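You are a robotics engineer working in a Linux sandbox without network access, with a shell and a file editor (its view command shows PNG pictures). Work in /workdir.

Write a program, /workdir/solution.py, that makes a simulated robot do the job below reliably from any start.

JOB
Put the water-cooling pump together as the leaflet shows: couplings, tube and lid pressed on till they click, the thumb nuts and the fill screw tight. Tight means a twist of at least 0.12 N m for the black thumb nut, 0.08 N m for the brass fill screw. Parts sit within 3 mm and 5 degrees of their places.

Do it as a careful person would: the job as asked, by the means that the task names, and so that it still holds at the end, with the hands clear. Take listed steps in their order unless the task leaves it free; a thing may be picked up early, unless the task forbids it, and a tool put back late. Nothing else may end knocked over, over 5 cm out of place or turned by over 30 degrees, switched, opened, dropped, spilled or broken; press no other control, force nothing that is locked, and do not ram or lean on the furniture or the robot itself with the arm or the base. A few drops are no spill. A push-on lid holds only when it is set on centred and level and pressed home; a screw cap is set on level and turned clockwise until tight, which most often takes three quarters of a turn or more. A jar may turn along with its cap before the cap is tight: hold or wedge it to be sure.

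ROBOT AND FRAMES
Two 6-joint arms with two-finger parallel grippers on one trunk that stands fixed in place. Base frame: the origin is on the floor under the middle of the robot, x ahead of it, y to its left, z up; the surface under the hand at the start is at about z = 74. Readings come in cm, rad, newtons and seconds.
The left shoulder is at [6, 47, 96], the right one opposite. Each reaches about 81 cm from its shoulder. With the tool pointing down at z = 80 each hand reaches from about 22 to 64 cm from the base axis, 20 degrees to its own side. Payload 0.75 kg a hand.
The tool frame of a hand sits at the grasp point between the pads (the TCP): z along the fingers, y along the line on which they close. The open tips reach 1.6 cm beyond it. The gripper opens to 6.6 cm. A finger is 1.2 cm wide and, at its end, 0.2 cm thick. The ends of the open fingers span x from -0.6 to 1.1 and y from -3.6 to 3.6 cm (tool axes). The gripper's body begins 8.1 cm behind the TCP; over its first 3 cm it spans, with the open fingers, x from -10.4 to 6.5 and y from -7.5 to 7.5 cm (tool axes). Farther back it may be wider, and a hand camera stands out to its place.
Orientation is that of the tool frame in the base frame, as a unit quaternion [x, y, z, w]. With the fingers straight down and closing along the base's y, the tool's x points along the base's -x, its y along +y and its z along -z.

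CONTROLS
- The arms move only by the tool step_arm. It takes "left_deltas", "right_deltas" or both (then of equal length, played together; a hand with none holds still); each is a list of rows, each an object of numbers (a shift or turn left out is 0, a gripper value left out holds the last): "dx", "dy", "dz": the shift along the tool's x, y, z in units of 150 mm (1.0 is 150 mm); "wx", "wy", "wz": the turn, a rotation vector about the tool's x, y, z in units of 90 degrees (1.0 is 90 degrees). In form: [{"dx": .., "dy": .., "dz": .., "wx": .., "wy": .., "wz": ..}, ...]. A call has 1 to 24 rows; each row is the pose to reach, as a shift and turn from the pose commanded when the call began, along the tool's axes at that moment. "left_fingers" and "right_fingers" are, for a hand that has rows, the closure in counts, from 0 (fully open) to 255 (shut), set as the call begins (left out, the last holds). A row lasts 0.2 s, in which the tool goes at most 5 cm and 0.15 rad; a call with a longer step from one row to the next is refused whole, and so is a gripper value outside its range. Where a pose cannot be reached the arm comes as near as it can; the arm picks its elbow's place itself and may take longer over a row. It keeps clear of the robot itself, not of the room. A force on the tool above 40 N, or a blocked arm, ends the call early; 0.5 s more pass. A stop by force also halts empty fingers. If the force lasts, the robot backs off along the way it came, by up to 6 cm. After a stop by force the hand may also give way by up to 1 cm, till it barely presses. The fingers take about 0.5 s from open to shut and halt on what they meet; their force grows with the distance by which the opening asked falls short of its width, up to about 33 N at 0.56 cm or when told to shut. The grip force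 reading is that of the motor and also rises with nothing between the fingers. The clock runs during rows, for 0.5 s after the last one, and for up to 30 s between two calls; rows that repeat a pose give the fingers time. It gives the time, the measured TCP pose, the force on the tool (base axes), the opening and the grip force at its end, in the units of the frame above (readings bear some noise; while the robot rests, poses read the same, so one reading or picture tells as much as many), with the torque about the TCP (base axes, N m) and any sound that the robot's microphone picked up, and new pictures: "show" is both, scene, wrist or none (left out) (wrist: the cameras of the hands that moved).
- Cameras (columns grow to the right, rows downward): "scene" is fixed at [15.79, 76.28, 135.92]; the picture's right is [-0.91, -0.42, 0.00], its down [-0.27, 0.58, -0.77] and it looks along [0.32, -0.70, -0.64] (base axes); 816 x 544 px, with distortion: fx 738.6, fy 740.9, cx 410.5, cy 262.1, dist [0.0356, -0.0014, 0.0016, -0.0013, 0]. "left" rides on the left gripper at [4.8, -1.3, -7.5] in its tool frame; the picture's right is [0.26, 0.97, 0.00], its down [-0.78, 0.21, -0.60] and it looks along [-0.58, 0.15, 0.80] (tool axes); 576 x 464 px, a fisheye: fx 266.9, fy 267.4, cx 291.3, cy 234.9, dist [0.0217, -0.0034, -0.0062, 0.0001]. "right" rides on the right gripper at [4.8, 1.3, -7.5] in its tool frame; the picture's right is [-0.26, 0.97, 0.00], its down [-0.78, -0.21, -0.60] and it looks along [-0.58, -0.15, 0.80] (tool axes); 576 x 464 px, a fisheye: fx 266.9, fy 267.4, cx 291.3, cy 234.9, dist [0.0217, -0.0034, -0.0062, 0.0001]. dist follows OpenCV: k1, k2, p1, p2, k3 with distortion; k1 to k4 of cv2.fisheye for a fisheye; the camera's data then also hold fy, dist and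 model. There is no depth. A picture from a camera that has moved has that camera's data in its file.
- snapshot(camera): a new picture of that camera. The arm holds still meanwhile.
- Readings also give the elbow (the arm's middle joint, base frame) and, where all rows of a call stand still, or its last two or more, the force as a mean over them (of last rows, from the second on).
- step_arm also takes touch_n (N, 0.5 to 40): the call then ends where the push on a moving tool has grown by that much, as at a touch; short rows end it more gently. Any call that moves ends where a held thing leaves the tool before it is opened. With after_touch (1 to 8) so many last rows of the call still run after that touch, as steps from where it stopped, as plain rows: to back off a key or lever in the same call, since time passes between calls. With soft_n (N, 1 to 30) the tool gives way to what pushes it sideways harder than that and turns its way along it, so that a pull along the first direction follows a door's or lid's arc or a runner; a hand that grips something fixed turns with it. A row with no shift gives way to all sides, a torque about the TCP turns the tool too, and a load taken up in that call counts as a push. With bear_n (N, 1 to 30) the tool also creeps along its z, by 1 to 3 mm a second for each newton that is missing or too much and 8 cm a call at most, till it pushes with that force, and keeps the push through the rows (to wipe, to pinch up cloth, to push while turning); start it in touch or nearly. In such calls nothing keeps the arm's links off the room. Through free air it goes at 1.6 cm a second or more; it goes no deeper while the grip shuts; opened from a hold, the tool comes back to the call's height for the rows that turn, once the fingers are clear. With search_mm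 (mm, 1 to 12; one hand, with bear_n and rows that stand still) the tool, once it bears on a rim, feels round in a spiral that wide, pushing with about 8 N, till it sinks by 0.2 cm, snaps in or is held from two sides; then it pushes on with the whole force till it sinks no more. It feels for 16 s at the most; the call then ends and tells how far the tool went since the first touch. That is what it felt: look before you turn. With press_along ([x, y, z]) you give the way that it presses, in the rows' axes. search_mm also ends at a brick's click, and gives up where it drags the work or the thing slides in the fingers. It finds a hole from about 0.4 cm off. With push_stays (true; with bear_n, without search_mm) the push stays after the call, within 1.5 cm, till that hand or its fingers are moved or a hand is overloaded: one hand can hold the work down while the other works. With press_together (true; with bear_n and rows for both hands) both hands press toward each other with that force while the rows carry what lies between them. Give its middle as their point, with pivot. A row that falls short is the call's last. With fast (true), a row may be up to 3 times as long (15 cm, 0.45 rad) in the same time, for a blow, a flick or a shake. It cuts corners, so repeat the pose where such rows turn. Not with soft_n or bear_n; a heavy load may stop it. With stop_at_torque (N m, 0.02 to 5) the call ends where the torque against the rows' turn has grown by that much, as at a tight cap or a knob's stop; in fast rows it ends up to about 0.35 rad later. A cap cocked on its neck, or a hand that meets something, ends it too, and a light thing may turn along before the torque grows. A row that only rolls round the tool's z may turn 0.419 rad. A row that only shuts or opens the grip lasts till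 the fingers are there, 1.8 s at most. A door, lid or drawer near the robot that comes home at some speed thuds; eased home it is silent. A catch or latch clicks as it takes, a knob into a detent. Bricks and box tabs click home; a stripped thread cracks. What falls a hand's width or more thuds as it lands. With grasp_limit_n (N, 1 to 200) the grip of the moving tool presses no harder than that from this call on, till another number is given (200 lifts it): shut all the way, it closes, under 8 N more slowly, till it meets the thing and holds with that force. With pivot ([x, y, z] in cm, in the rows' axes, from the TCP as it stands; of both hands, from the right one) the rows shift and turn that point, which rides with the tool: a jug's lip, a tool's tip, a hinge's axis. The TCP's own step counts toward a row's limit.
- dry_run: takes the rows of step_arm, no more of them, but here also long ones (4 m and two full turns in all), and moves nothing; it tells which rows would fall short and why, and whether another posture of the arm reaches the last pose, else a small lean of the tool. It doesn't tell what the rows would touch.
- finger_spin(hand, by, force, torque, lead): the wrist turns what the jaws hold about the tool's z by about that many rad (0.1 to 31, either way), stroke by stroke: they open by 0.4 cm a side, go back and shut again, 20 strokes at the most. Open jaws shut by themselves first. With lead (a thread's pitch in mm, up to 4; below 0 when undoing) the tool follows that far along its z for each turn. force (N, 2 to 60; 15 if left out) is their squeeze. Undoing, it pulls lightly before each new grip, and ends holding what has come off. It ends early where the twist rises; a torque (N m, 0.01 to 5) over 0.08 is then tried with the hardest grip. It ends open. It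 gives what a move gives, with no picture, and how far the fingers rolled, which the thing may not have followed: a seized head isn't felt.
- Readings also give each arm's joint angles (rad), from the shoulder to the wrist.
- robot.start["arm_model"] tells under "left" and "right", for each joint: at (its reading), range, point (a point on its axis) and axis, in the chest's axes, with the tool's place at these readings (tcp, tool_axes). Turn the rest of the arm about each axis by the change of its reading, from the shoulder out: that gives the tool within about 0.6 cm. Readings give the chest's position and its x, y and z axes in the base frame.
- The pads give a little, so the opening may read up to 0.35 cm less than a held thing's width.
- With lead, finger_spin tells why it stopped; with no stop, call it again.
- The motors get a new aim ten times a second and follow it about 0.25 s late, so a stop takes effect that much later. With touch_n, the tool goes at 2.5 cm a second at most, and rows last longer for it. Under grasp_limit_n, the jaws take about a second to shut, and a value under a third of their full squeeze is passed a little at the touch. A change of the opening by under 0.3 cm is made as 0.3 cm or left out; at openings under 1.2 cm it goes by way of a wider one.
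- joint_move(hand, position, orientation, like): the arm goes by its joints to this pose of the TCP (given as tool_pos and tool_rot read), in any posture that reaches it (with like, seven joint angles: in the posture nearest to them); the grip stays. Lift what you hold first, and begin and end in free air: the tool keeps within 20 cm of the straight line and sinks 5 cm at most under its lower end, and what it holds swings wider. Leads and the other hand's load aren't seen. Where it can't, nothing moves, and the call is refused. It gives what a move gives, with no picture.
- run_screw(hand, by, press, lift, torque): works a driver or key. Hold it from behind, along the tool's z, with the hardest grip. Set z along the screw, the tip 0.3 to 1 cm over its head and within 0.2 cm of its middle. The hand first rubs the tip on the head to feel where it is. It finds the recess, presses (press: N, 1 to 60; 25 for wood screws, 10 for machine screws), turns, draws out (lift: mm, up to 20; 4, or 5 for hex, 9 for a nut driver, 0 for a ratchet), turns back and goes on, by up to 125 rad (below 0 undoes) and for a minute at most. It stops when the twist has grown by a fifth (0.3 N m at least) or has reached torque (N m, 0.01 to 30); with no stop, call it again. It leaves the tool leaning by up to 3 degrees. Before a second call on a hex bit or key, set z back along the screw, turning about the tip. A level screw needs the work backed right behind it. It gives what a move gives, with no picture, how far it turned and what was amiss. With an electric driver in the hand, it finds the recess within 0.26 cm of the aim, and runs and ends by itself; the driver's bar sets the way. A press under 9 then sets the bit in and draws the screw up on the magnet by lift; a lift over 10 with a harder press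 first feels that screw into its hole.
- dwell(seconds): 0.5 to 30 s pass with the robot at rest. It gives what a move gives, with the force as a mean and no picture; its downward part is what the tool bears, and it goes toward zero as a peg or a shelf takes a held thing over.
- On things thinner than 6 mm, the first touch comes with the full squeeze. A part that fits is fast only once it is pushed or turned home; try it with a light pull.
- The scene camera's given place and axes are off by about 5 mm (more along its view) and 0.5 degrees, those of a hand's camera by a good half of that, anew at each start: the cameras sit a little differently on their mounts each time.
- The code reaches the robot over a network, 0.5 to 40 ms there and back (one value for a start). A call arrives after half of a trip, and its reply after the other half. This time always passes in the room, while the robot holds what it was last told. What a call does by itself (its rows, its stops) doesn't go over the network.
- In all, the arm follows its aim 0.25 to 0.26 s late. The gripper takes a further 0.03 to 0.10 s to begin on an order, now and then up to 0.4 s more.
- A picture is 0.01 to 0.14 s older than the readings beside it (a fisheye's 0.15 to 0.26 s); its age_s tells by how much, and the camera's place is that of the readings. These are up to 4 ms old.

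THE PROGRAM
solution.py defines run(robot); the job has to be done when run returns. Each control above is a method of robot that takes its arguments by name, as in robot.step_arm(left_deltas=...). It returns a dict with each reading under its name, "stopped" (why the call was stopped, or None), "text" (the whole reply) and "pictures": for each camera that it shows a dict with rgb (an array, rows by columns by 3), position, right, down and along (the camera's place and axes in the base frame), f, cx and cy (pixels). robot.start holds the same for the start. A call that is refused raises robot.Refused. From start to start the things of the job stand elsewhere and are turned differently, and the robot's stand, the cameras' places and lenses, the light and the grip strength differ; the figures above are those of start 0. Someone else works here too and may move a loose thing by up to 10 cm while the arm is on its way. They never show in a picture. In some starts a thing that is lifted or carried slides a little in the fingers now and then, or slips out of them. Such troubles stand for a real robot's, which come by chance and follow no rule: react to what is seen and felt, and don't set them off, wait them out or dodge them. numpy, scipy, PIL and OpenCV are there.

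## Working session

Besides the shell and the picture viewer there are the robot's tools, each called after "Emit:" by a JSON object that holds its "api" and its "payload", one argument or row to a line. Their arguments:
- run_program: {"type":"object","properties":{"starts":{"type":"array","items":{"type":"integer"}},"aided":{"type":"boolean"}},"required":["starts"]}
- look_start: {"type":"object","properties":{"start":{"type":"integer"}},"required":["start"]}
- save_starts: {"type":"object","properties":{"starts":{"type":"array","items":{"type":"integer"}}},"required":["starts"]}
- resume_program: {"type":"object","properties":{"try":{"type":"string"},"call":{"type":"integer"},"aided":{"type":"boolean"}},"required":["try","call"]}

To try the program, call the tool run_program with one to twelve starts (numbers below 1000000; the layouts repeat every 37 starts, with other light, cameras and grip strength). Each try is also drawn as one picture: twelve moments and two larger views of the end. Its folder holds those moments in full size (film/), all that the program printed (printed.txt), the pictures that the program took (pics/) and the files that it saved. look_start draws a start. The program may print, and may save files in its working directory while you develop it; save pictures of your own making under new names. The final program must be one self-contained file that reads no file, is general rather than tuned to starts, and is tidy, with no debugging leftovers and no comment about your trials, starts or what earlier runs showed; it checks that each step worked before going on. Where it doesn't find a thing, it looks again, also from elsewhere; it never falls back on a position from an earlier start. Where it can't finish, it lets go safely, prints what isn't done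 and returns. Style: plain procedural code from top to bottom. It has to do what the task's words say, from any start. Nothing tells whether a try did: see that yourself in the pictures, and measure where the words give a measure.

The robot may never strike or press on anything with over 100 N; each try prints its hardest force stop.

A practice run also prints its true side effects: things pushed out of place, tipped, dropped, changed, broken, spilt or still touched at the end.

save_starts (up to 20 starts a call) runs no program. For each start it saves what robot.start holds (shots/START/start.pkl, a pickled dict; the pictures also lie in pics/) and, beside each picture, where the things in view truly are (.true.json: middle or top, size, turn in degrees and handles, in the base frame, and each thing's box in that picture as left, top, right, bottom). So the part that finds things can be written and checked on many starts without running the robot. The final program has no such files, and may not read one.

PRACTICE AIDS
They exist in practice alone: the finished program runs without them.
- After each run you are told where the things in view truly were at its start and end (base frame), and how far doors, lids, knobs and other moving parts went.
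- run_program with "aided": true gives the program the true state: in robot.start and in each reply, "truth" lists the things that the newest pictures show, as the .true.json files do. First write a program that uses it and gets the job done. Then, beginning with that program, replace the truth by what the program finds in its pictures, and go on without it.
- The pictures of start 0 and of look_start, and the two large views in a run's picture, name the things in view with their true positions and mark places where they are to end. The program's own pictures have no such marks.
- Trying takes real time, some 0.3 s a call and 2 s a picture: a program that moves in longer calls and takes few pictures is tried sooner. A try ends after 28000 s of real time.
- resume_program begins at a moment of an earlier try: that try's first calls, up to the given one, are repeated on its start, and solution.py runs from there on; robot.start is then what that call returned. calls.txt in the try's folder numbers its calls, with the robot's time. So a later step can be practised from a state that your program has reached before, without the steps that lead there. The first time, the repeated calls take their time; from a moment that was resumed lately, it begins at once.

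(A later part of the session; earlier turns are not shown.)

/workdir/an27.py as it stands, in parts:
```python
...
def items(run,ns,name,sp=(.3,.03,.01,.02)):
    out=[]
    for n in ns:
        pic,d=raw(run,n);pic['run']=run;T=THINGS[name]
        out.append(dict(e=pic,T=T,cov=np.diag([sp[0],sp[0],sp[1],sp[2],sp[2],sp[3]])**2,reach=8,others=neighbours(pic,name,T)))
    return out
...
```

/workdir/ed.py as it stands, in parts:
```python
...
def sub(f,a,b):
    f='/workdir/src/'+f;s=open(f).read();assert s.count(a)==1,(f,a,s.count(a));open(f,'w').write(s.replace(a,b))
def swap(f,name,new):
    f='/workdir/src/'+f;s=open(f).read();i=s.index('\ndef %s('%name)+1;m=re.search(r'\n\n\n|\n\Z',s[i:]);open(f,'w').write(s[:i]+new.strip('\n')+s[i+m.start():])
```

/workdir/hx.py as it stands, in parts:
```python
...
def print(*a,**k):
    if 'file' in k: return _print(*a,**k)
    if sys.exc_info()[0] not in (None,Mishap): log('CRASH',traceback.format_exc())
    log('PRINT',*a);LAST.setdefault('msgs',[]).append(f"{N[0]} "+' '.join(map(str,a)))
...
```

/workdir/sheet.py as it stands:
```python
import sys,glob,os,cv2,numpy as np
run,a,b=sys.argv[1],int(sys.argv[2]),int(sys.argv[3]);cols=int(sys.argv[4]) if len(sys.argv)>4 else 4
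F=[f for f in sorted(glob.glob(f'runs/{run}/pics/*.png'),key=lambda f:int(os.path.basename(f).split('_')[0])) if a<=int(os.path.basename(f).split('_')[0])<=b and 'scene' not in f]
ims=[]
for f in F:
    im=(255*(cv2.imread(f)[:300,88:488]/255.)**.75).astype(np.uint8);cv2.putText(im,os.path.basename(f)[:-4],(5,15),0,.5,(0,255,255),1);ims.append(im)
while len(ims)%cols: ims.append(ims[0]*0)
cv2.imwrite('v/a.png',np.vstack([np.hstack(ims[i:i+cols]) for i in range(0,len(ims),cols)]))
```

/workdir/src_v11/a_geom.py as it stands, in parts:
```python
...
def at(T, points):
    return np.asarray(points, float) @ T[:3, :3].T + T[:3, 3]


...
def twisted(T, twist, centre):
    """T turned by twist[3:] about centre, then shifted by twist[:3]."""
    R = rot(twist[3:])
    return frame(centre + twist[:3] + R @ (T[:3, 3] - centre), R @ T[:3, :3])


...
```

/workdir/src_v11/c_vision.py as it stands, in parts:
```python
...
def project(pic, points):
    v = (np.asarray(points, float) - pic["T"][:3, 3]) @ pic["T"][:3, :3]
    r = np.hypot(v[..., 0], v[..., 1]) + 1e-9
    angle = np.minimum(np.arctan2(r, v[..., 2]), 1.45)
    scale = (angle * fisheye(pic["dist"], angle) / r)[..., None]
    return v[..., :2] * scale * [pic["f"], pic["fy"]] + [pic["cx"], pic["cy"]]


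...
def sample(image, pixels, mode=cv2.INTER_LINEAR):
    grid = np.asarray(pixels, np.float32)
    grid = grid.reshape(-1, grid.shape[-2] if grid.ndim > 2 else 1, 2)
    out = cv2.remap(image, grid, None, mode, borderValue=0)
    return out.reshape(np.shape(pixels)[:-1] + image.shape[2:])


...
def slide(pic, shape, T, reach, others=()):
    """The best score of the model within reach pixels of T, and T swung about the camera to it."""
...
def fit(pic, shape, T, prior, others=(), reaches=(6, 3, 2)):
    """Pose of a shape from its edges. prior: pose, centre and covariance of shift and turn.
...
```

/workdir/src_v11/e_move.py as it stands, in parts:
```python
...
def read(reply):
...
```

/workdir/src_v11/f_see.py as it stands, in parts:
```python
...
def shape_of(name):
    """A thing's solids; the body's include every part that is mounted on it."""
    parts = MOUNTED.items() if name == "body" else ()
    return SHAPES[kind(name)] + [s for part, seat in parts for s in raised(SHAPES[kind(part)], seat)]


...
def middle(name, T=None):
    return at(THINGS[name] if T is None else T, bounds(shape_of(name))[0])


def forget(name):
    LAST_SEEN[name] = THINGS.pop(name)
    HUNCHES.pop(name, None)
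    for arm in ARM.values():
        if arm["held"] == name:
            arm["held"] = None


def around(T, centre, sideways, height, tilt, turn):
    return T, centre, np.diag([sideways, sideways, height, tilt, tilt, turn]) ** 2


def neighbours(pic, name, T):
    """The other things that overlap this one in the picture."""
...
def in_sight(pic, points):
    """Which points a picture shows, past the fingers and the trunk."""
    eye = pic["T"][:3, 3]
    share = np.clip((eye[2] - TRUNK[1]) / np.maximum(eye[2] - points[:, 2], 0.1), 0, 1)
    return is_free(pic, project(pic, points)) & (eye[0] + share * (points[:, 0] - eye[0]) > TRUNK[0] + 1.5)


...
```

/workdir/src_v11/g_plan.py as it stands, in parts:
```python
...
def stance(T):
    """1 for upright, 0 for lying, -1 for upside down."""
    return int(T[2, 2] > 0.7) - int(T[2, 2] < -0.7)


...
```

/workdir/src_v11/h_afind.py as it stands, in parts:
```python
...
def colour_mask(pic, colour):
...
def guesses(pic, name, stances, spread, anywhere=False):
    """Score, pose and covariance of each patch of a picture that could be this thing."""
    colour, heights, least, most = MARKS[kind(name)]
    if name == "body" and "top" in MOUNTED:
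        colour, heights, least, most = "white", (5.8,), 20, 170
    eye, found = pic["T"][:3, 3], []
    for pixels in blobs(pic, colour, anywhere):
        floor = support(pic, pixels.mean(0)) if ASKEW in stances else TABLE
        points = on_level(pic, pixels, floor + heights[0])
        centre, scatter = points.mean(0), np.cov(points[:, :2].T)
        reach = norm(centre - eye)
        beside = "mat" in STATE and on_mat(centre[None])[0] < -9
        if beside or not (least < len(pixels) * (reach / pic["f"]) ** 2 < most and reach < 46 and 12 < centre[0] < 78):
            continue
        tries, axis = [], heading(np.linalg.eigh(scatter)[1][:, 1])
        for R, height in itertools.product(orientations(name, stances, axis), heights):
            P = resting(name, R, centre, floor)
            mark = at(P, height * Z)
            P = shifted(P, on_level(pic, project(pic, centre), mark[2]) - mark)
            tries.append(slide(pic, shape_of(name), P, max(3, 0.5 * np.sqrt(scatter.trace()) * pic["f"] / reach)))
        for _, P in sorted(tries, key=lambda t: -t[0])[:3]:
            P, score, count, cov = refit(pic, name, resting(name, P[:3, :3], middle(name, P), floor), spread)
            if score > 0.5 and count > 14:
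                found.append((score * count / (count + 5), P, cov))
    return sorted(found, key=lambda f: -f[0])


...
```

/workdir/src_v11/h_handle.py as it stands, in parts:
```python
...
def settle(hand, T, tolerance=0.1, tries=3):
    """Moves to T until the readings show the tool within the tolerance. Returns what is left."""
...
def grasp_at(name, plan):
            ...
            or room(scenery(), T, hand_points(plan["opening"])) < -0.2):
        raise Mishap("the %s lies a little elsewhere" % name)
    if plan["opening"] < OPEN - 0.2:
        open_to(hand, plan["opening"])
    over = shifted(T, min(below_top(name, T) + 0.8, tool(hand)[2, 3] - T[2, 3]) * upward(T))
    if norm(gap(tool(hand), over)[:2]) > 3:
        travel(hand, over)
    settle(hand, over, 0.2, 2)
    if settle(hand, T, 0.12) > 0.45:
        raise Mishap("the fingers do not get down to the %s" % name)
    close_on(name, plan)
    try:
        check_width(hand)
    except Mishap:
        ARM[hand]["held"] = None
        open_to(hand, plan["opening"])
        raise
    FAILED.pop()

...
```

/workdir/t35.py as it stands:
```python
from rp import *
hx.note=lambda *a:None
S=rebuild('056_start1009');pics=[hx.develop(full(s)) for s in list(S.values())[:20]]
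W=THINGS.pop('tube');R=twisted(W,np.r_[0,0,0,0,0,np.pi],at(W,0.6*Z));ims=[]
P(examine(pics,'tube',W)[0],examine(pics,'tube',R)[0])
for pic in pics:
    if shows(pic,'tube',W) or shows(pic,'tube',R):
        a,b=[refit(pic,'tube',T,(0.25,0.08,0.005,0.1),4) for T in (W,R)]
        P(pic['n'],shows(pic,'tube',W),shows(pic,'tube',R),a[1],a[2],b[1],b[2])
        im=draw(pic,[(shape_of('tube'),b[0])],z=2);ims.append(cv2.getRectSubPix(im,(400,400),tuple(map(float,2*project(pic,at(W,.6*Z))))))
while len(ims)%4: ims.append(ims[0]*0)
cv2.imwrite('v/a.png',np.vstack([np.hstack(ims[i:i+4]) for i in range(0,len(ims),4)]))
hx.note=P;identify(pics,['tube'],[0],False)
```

```bash
cd /workdir && cat > e_tmp.py <<'EOF'
from ed import *
swap('f_see.py','refit','''
def bare_share(pic, points):
    """The share of these points at which the picture shows the plain mat."""
    pixels = project(pic, points[in_sight(pic, points)])
    return sample(colour_mask(pic, "green"), pixels, cv2.INTER_NEAREST).mean() if len(pixels) > 3 else 0.0


def refit(pic, name, T, spread, reach=0):
    """Pose, score, edge count and covariance of a thing that is about at T."""
    shape, near = shape_of(name), neighbours(pic, name, T)
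    prior = around(T, middle(name, T), *spread)
    if reach:
        T = slide(pic, shape, T, reach, near)[1]
    T, score, count, cov = fit(pic, shape, T, prior, near)
    if name == "tube" and not stance(T):  # its clear wall has faint edges, but it greys the mat behind it
        score *= 1 - 0.8 * bare_share(pic, at(T, np.outer(np.arange(3, 8, 0.5), Z)))
    return T, score, count, cov
''')
sub('h_afind.py','''        for _, P in sorted(tries, key=lambda t: -t[0])[:3]:
''','''        poses = [P for _, P in sorted(tries, key=lambda t: -t[0])[:3]]
        if name == "tube":  # its collar looks the same from both ends
            poses += [twisted(P, np.r_[0, 0, 0, np.pi * Z], at(P, heights[0] * Z)) for P in poses if not stance(P)]
        for P in poses:
''')
sub('h_handle.py','''    if settle(hand, T, 0.12) > 0.45:
''','''    if settle(hand, T, 0.12) > 0.45:
        forget(name)
''')
EOF
python e_tmp.py && python build.py && python t35.py && python - <<'EOF'
import re,glob,numpy as np
z=[]
for f in glob.glob('/workdir/runs/05[0145]_*/log.txt')+glob.glob('/workdir/runs/04[89]_*/log.txt'):
    for m in re.finditer(r'clicked coupling \d \[(.*?)\] True TRUE \[(.*?)\] tilt (\d+)',open(f).read()): z.append((float(m[2].split()[2]),int(m[3])))
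import collections;print(sorted(collections.Counter(z).items()))
EOF
python sheet.py 056_start1007 780 1080 5
```

```text
2464 lines; longest 121 ; over 125: []
0.26 0.64
17 False True 0.13 95 0.84 102
33 True True 0.3 124 0.61 120
37 True True 0.21 160 0.57 157
42 False True 0.23 127 0.64 121
seen tube 0.64 [ 63.73 -19.39  76.43] [-0.98 -0.18  0.  ]
seen tube 0.13 [ 21.03 -16.53  76.43] [-0.88 -0.48 -0.  ]
[((-0.02, 0), 9), ((-0.02, 1), 41), ((-0.02, 2), 18), ((-0.02, 3), 3), ((-0.02, 4), 1), ((0.08, 2), 2)]
```

View /workdir/v/a.png

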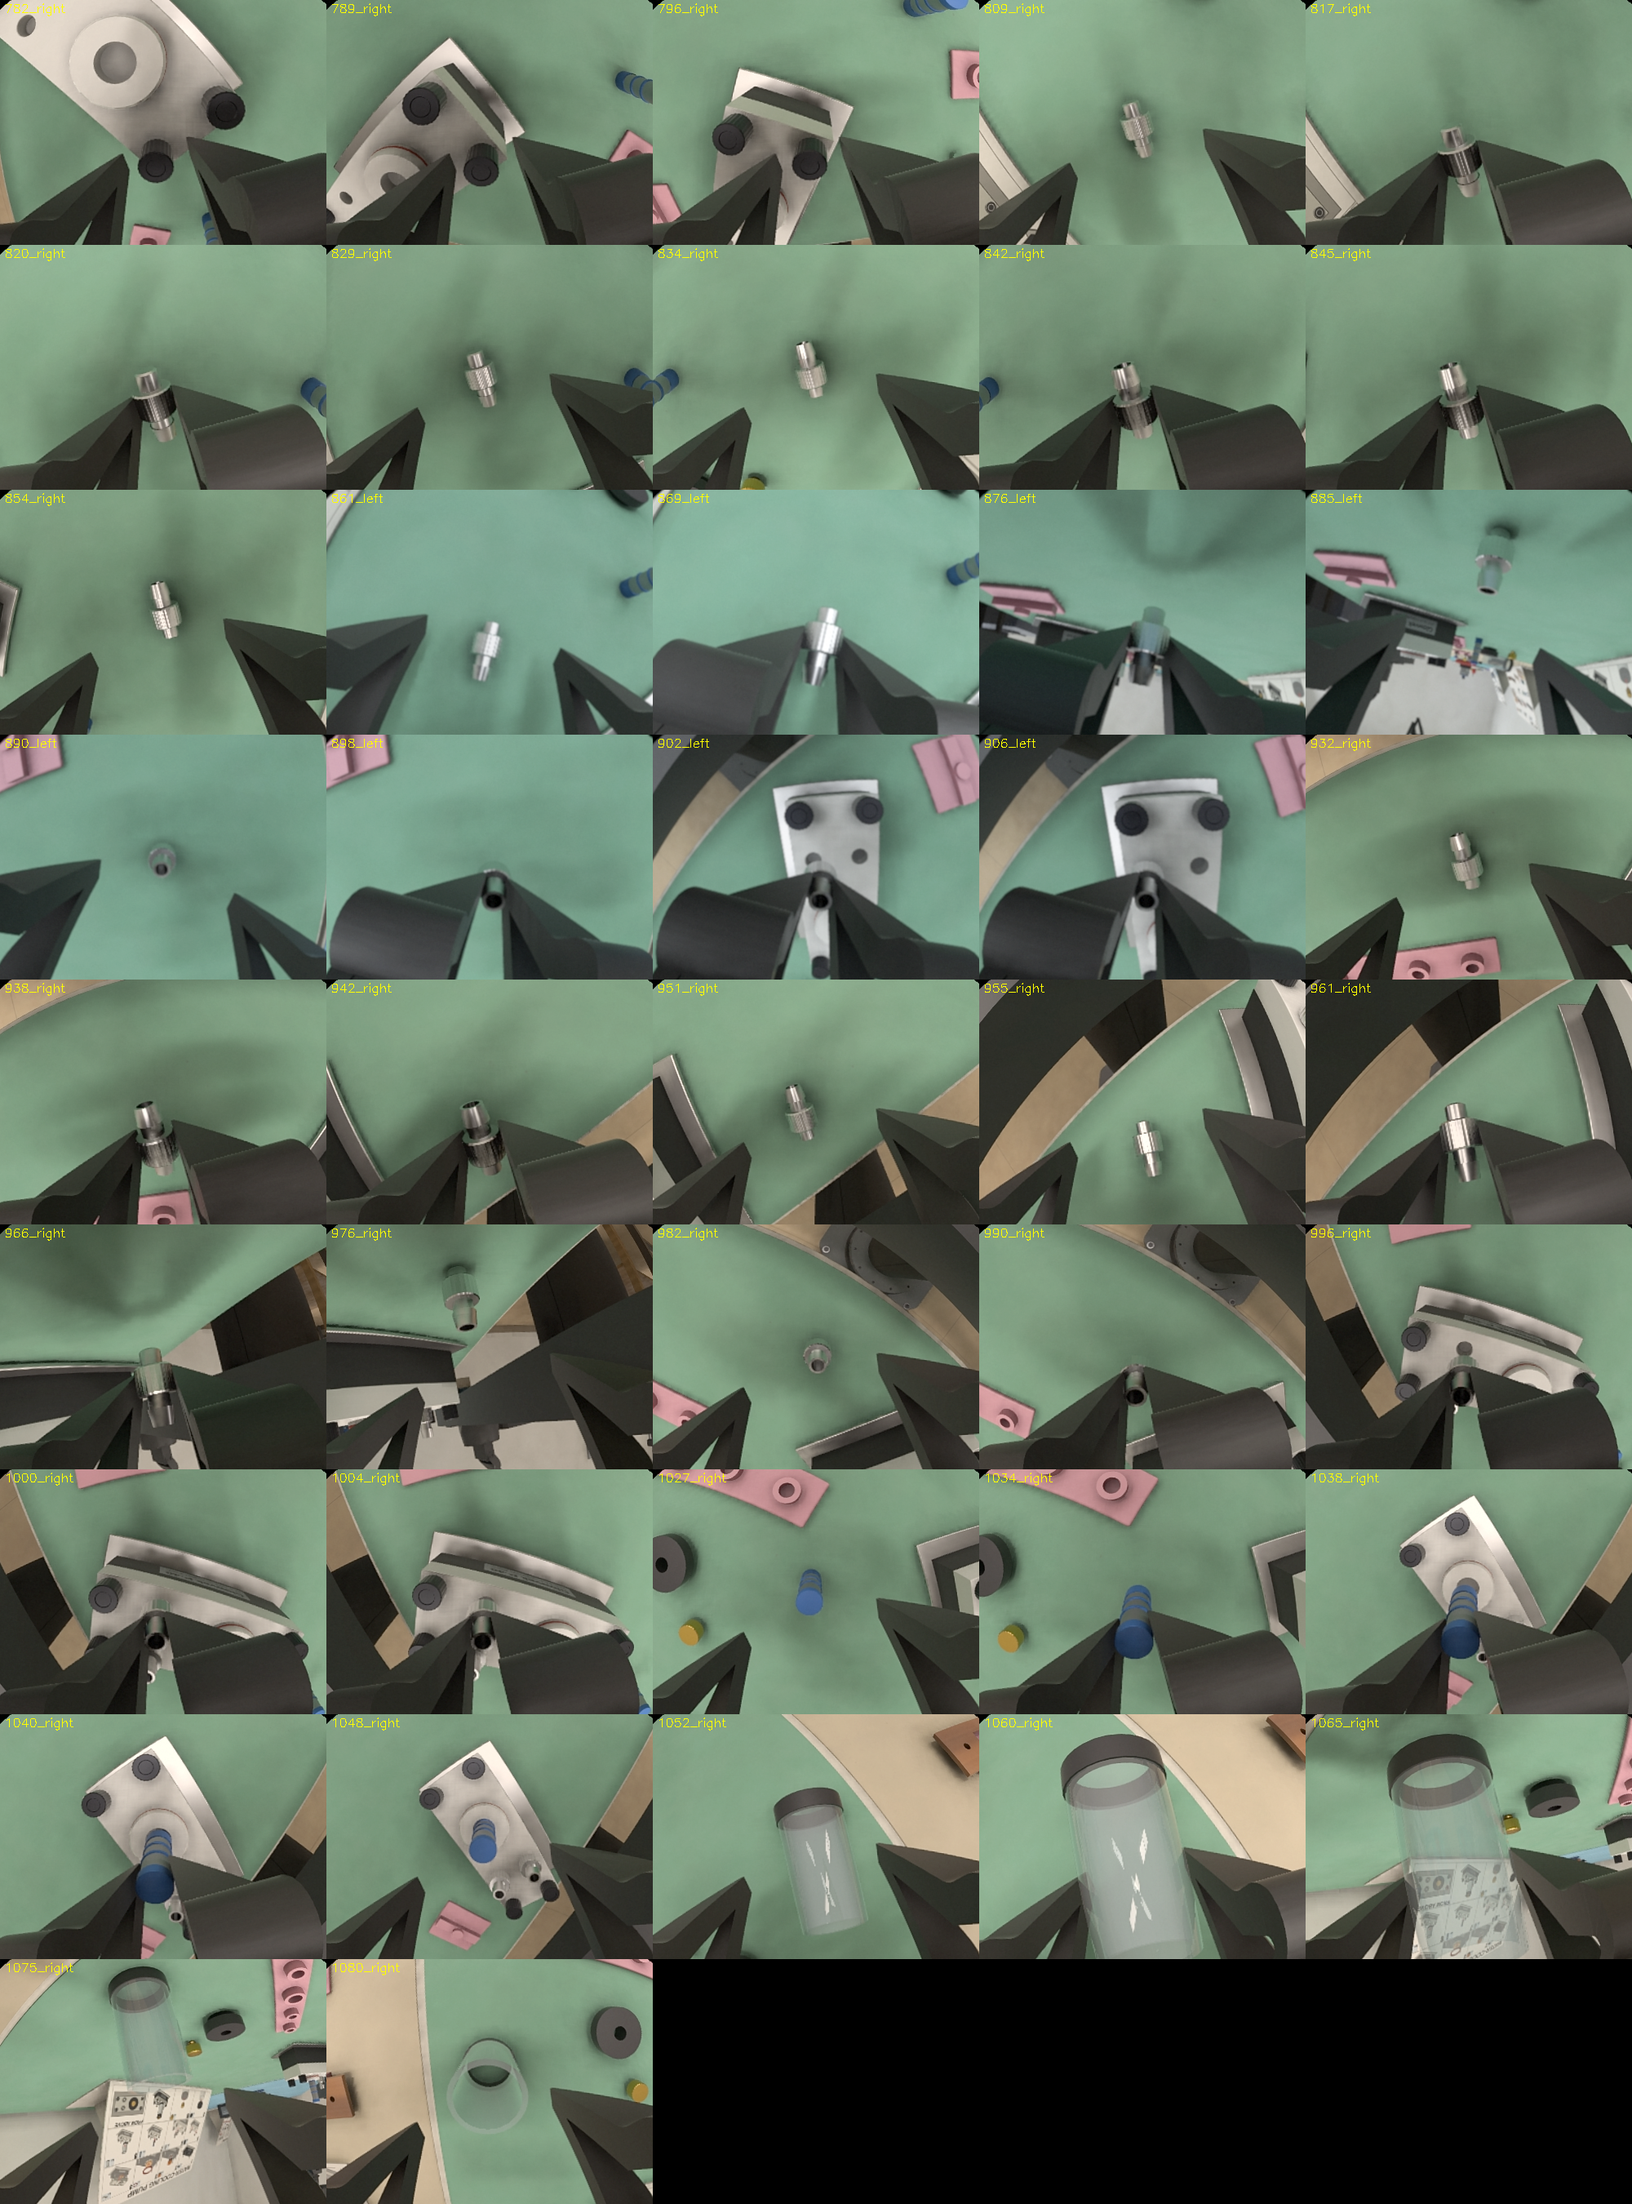

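```bash
cd /workdir
(python t24.py 049_start12 049_start20 049_start27 050_start22 050_start29 051_start179 051_start152 054_start162 054_start184 > o1.txt 2>&1 &
python t24.py 048_start19 049_start1 051_start148 051_start157 051_start182 054_start169 054_start177 054_start183 054_start170 > o2.txt 2>&1; wait); cat o1.txt o2.txt
```

```text
049_start12 [] []  coupling [0.71, 0.61] false 0 tube [0.71] false 0.25 27
049_start20 [] [('lid', 1.2), ('strainer', 1.1), ('nut 1', 1.1)]  coupling [0.67, 0.62] false 0 tube [0.78] false 0.24 25
049_start27 [] []  coupling [0.74, 0.7] false 0 tube [0.78] false 0.06 27
050_start22 [] []  coupling [0.71, 0.69] false 0 tube [0.74] false 0.24 28
050_start29 [] []  coupling [0.64, 0.62] false 0 tube [0.73] false 0.38 26
051_start179 [] []  coupling [0.69, 0.68] false 0 tube [0.65] false 0.54 33
051_start152 [] []  coupling [0.69, 0.6] false 0.42 tube [0.69] false 0.53 25
054_start162 [] []  coupling [0.68, 0.63] false 0.25 tube [0.79] false 0 21
054_start184 [] []  coupling [0.68, 0.63] false 0.3 tube [0.67] false 0.47 27
048_start19 [] []  coupling [0.71, 0.61] false 0 tube [0.67] false 0.55 29
049_start1 [] []  coupling [0.75, 0.72] false 0 tube [0.71] false 0.18 26
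051_start148 [] []  coupling [0.68, 0.65] false 0.43 tube [0.72] false 0.17 27
051_start157 [] []  coupling [0.71, 0.65] false 0 tube [0.71] false 0.19 25
051_start182 [] [('lid', 1.1), ('nut 4', 1.1), ('coupling 2', 1.1)]  coupling [0.7, 0.67] false 0.47 tube [0.82] false 0 26
054_start169 [] []  coupling [0.67, 0.67] false 0 tube [0.79] false 0.28 25
054_start177 [] []  coupling [0.61, 0.6] false 0 tube [0.71] false 0.39 26
054_start183 [] []  coupling [0.66, 0.63] false 0 tube [0.79] false 0.24 21
054_start170 [] []  coupling [0.73, 0.71] false 0 tube [0.76] false 0.28 26
```

```bash
cd /workdir && ls && cp -r src src_v12 2>/dev/null; python build.py && cp final.py solution.py && cp final.py final_v12.py && wc -l solution.py && diff final_v11.py solution.py
```

```text
E.pkl
__pycache__
an1.py
an10.py
an11.py
an12.py
an13.py
an14.py
an15.py
an16.py
an17.py
an18.py
an19.py
an2.py
an20.py
an21.py
an22.py
an23.py
an24.py
an25.py
an26.py
an27.py
an28.py
an29.py
an3.py
an30.py
an31.py
an32.py
an33.py
an34.py
an35.py
an36.py
an36.txt
an37.py
an38.py
an39.py
an4.py
an5.py
an6.py
an7.py
an8.py
an9.py
arms.pkl
build.py
c1.txt
c2.txt
cal.pkl
cal0.pkl
cal1.pkl
cal1.py
cal2.py
cal3.py
ck
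colours.pkl
dev.py
dv.py
e1.py
e_tmp.py
ed.py
ex.py
exp1.py
exp2.py
final.py
final_v11.py
hx.py
lay.py
o1.txt
o2.txt
pics
pl.py
pl0.txt
pl1.txt
rp.py
runs
sh.py
sheet.py
shots
solution.py
src
src_v1
src_v10
src_v11
src_v2
src_v3
src_v4
src_v5
src_v6
src_v7
src_v8
src_v9
st.py
start0
stub.py
su.py
sv.py
svcal.pkl
sx.py
t1.py
t10.py
t11.py
t12.py
t13.py
t14.py
t2.py
t20.py
t21.pkl
t21.py
t22.py
t23.py
t24.py
t25.py
t26.py
t27.py
t28.py
t29.py
t3.py
t30.py
t31.py
t32.pkl
t32.py
t33.py
t34.py
t35.py
t36.py
t4.py
t5.py
t6.py
t7.py
t8.py
t9.py
trunk.pkl
v
vw.py
zc.py
zoom.py
zz.py
2464 lines; longest 121 ; over 125: []
2463 solution.py
842a843,848
> def bare_share(pic, points):
>     """The share of these points at which the picture shows the plain mat."""
>     pixels = project(pic, points[in_sight(pic, points)])
>     return sample(colour_mask(pic, "green"), pixels, cv2.INTER_NEAREST).mean() if len(pixels) > 3 else 0.0
> 
> 
849c855,858
<     return fit(pic, shape, T, prior, near)
---
>     T, score, count, cov = fit(pic, shape, T, prior, near)
>     if name == "tube" and not stance(T):  # its clear wall has faint edges, but it greys the mat behind it
>         score *= 1 - 0.8 * bare_share(pic, at(T, np.outer(np.arange(3, 8, 0.5), Z)))
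>     return T, score, count, cov
1416c1425,1428
<         for _, P in sorted(tries, key=lambda t: -t[0])[:3]:
---
>         poses = [P for _, P in sorted(tries, key=lambda t: -t[0])[:3]]
>         if name == "tube":  # its collar looks the same from both ends
>             poses += [twisted(P, np.r_[0, 0, 0, np.pi * Z], at(P, heights[0] * Z)) for P in poses if not stance(P)]
>         for P in poses:
1821a1834
>         forget(name)
```

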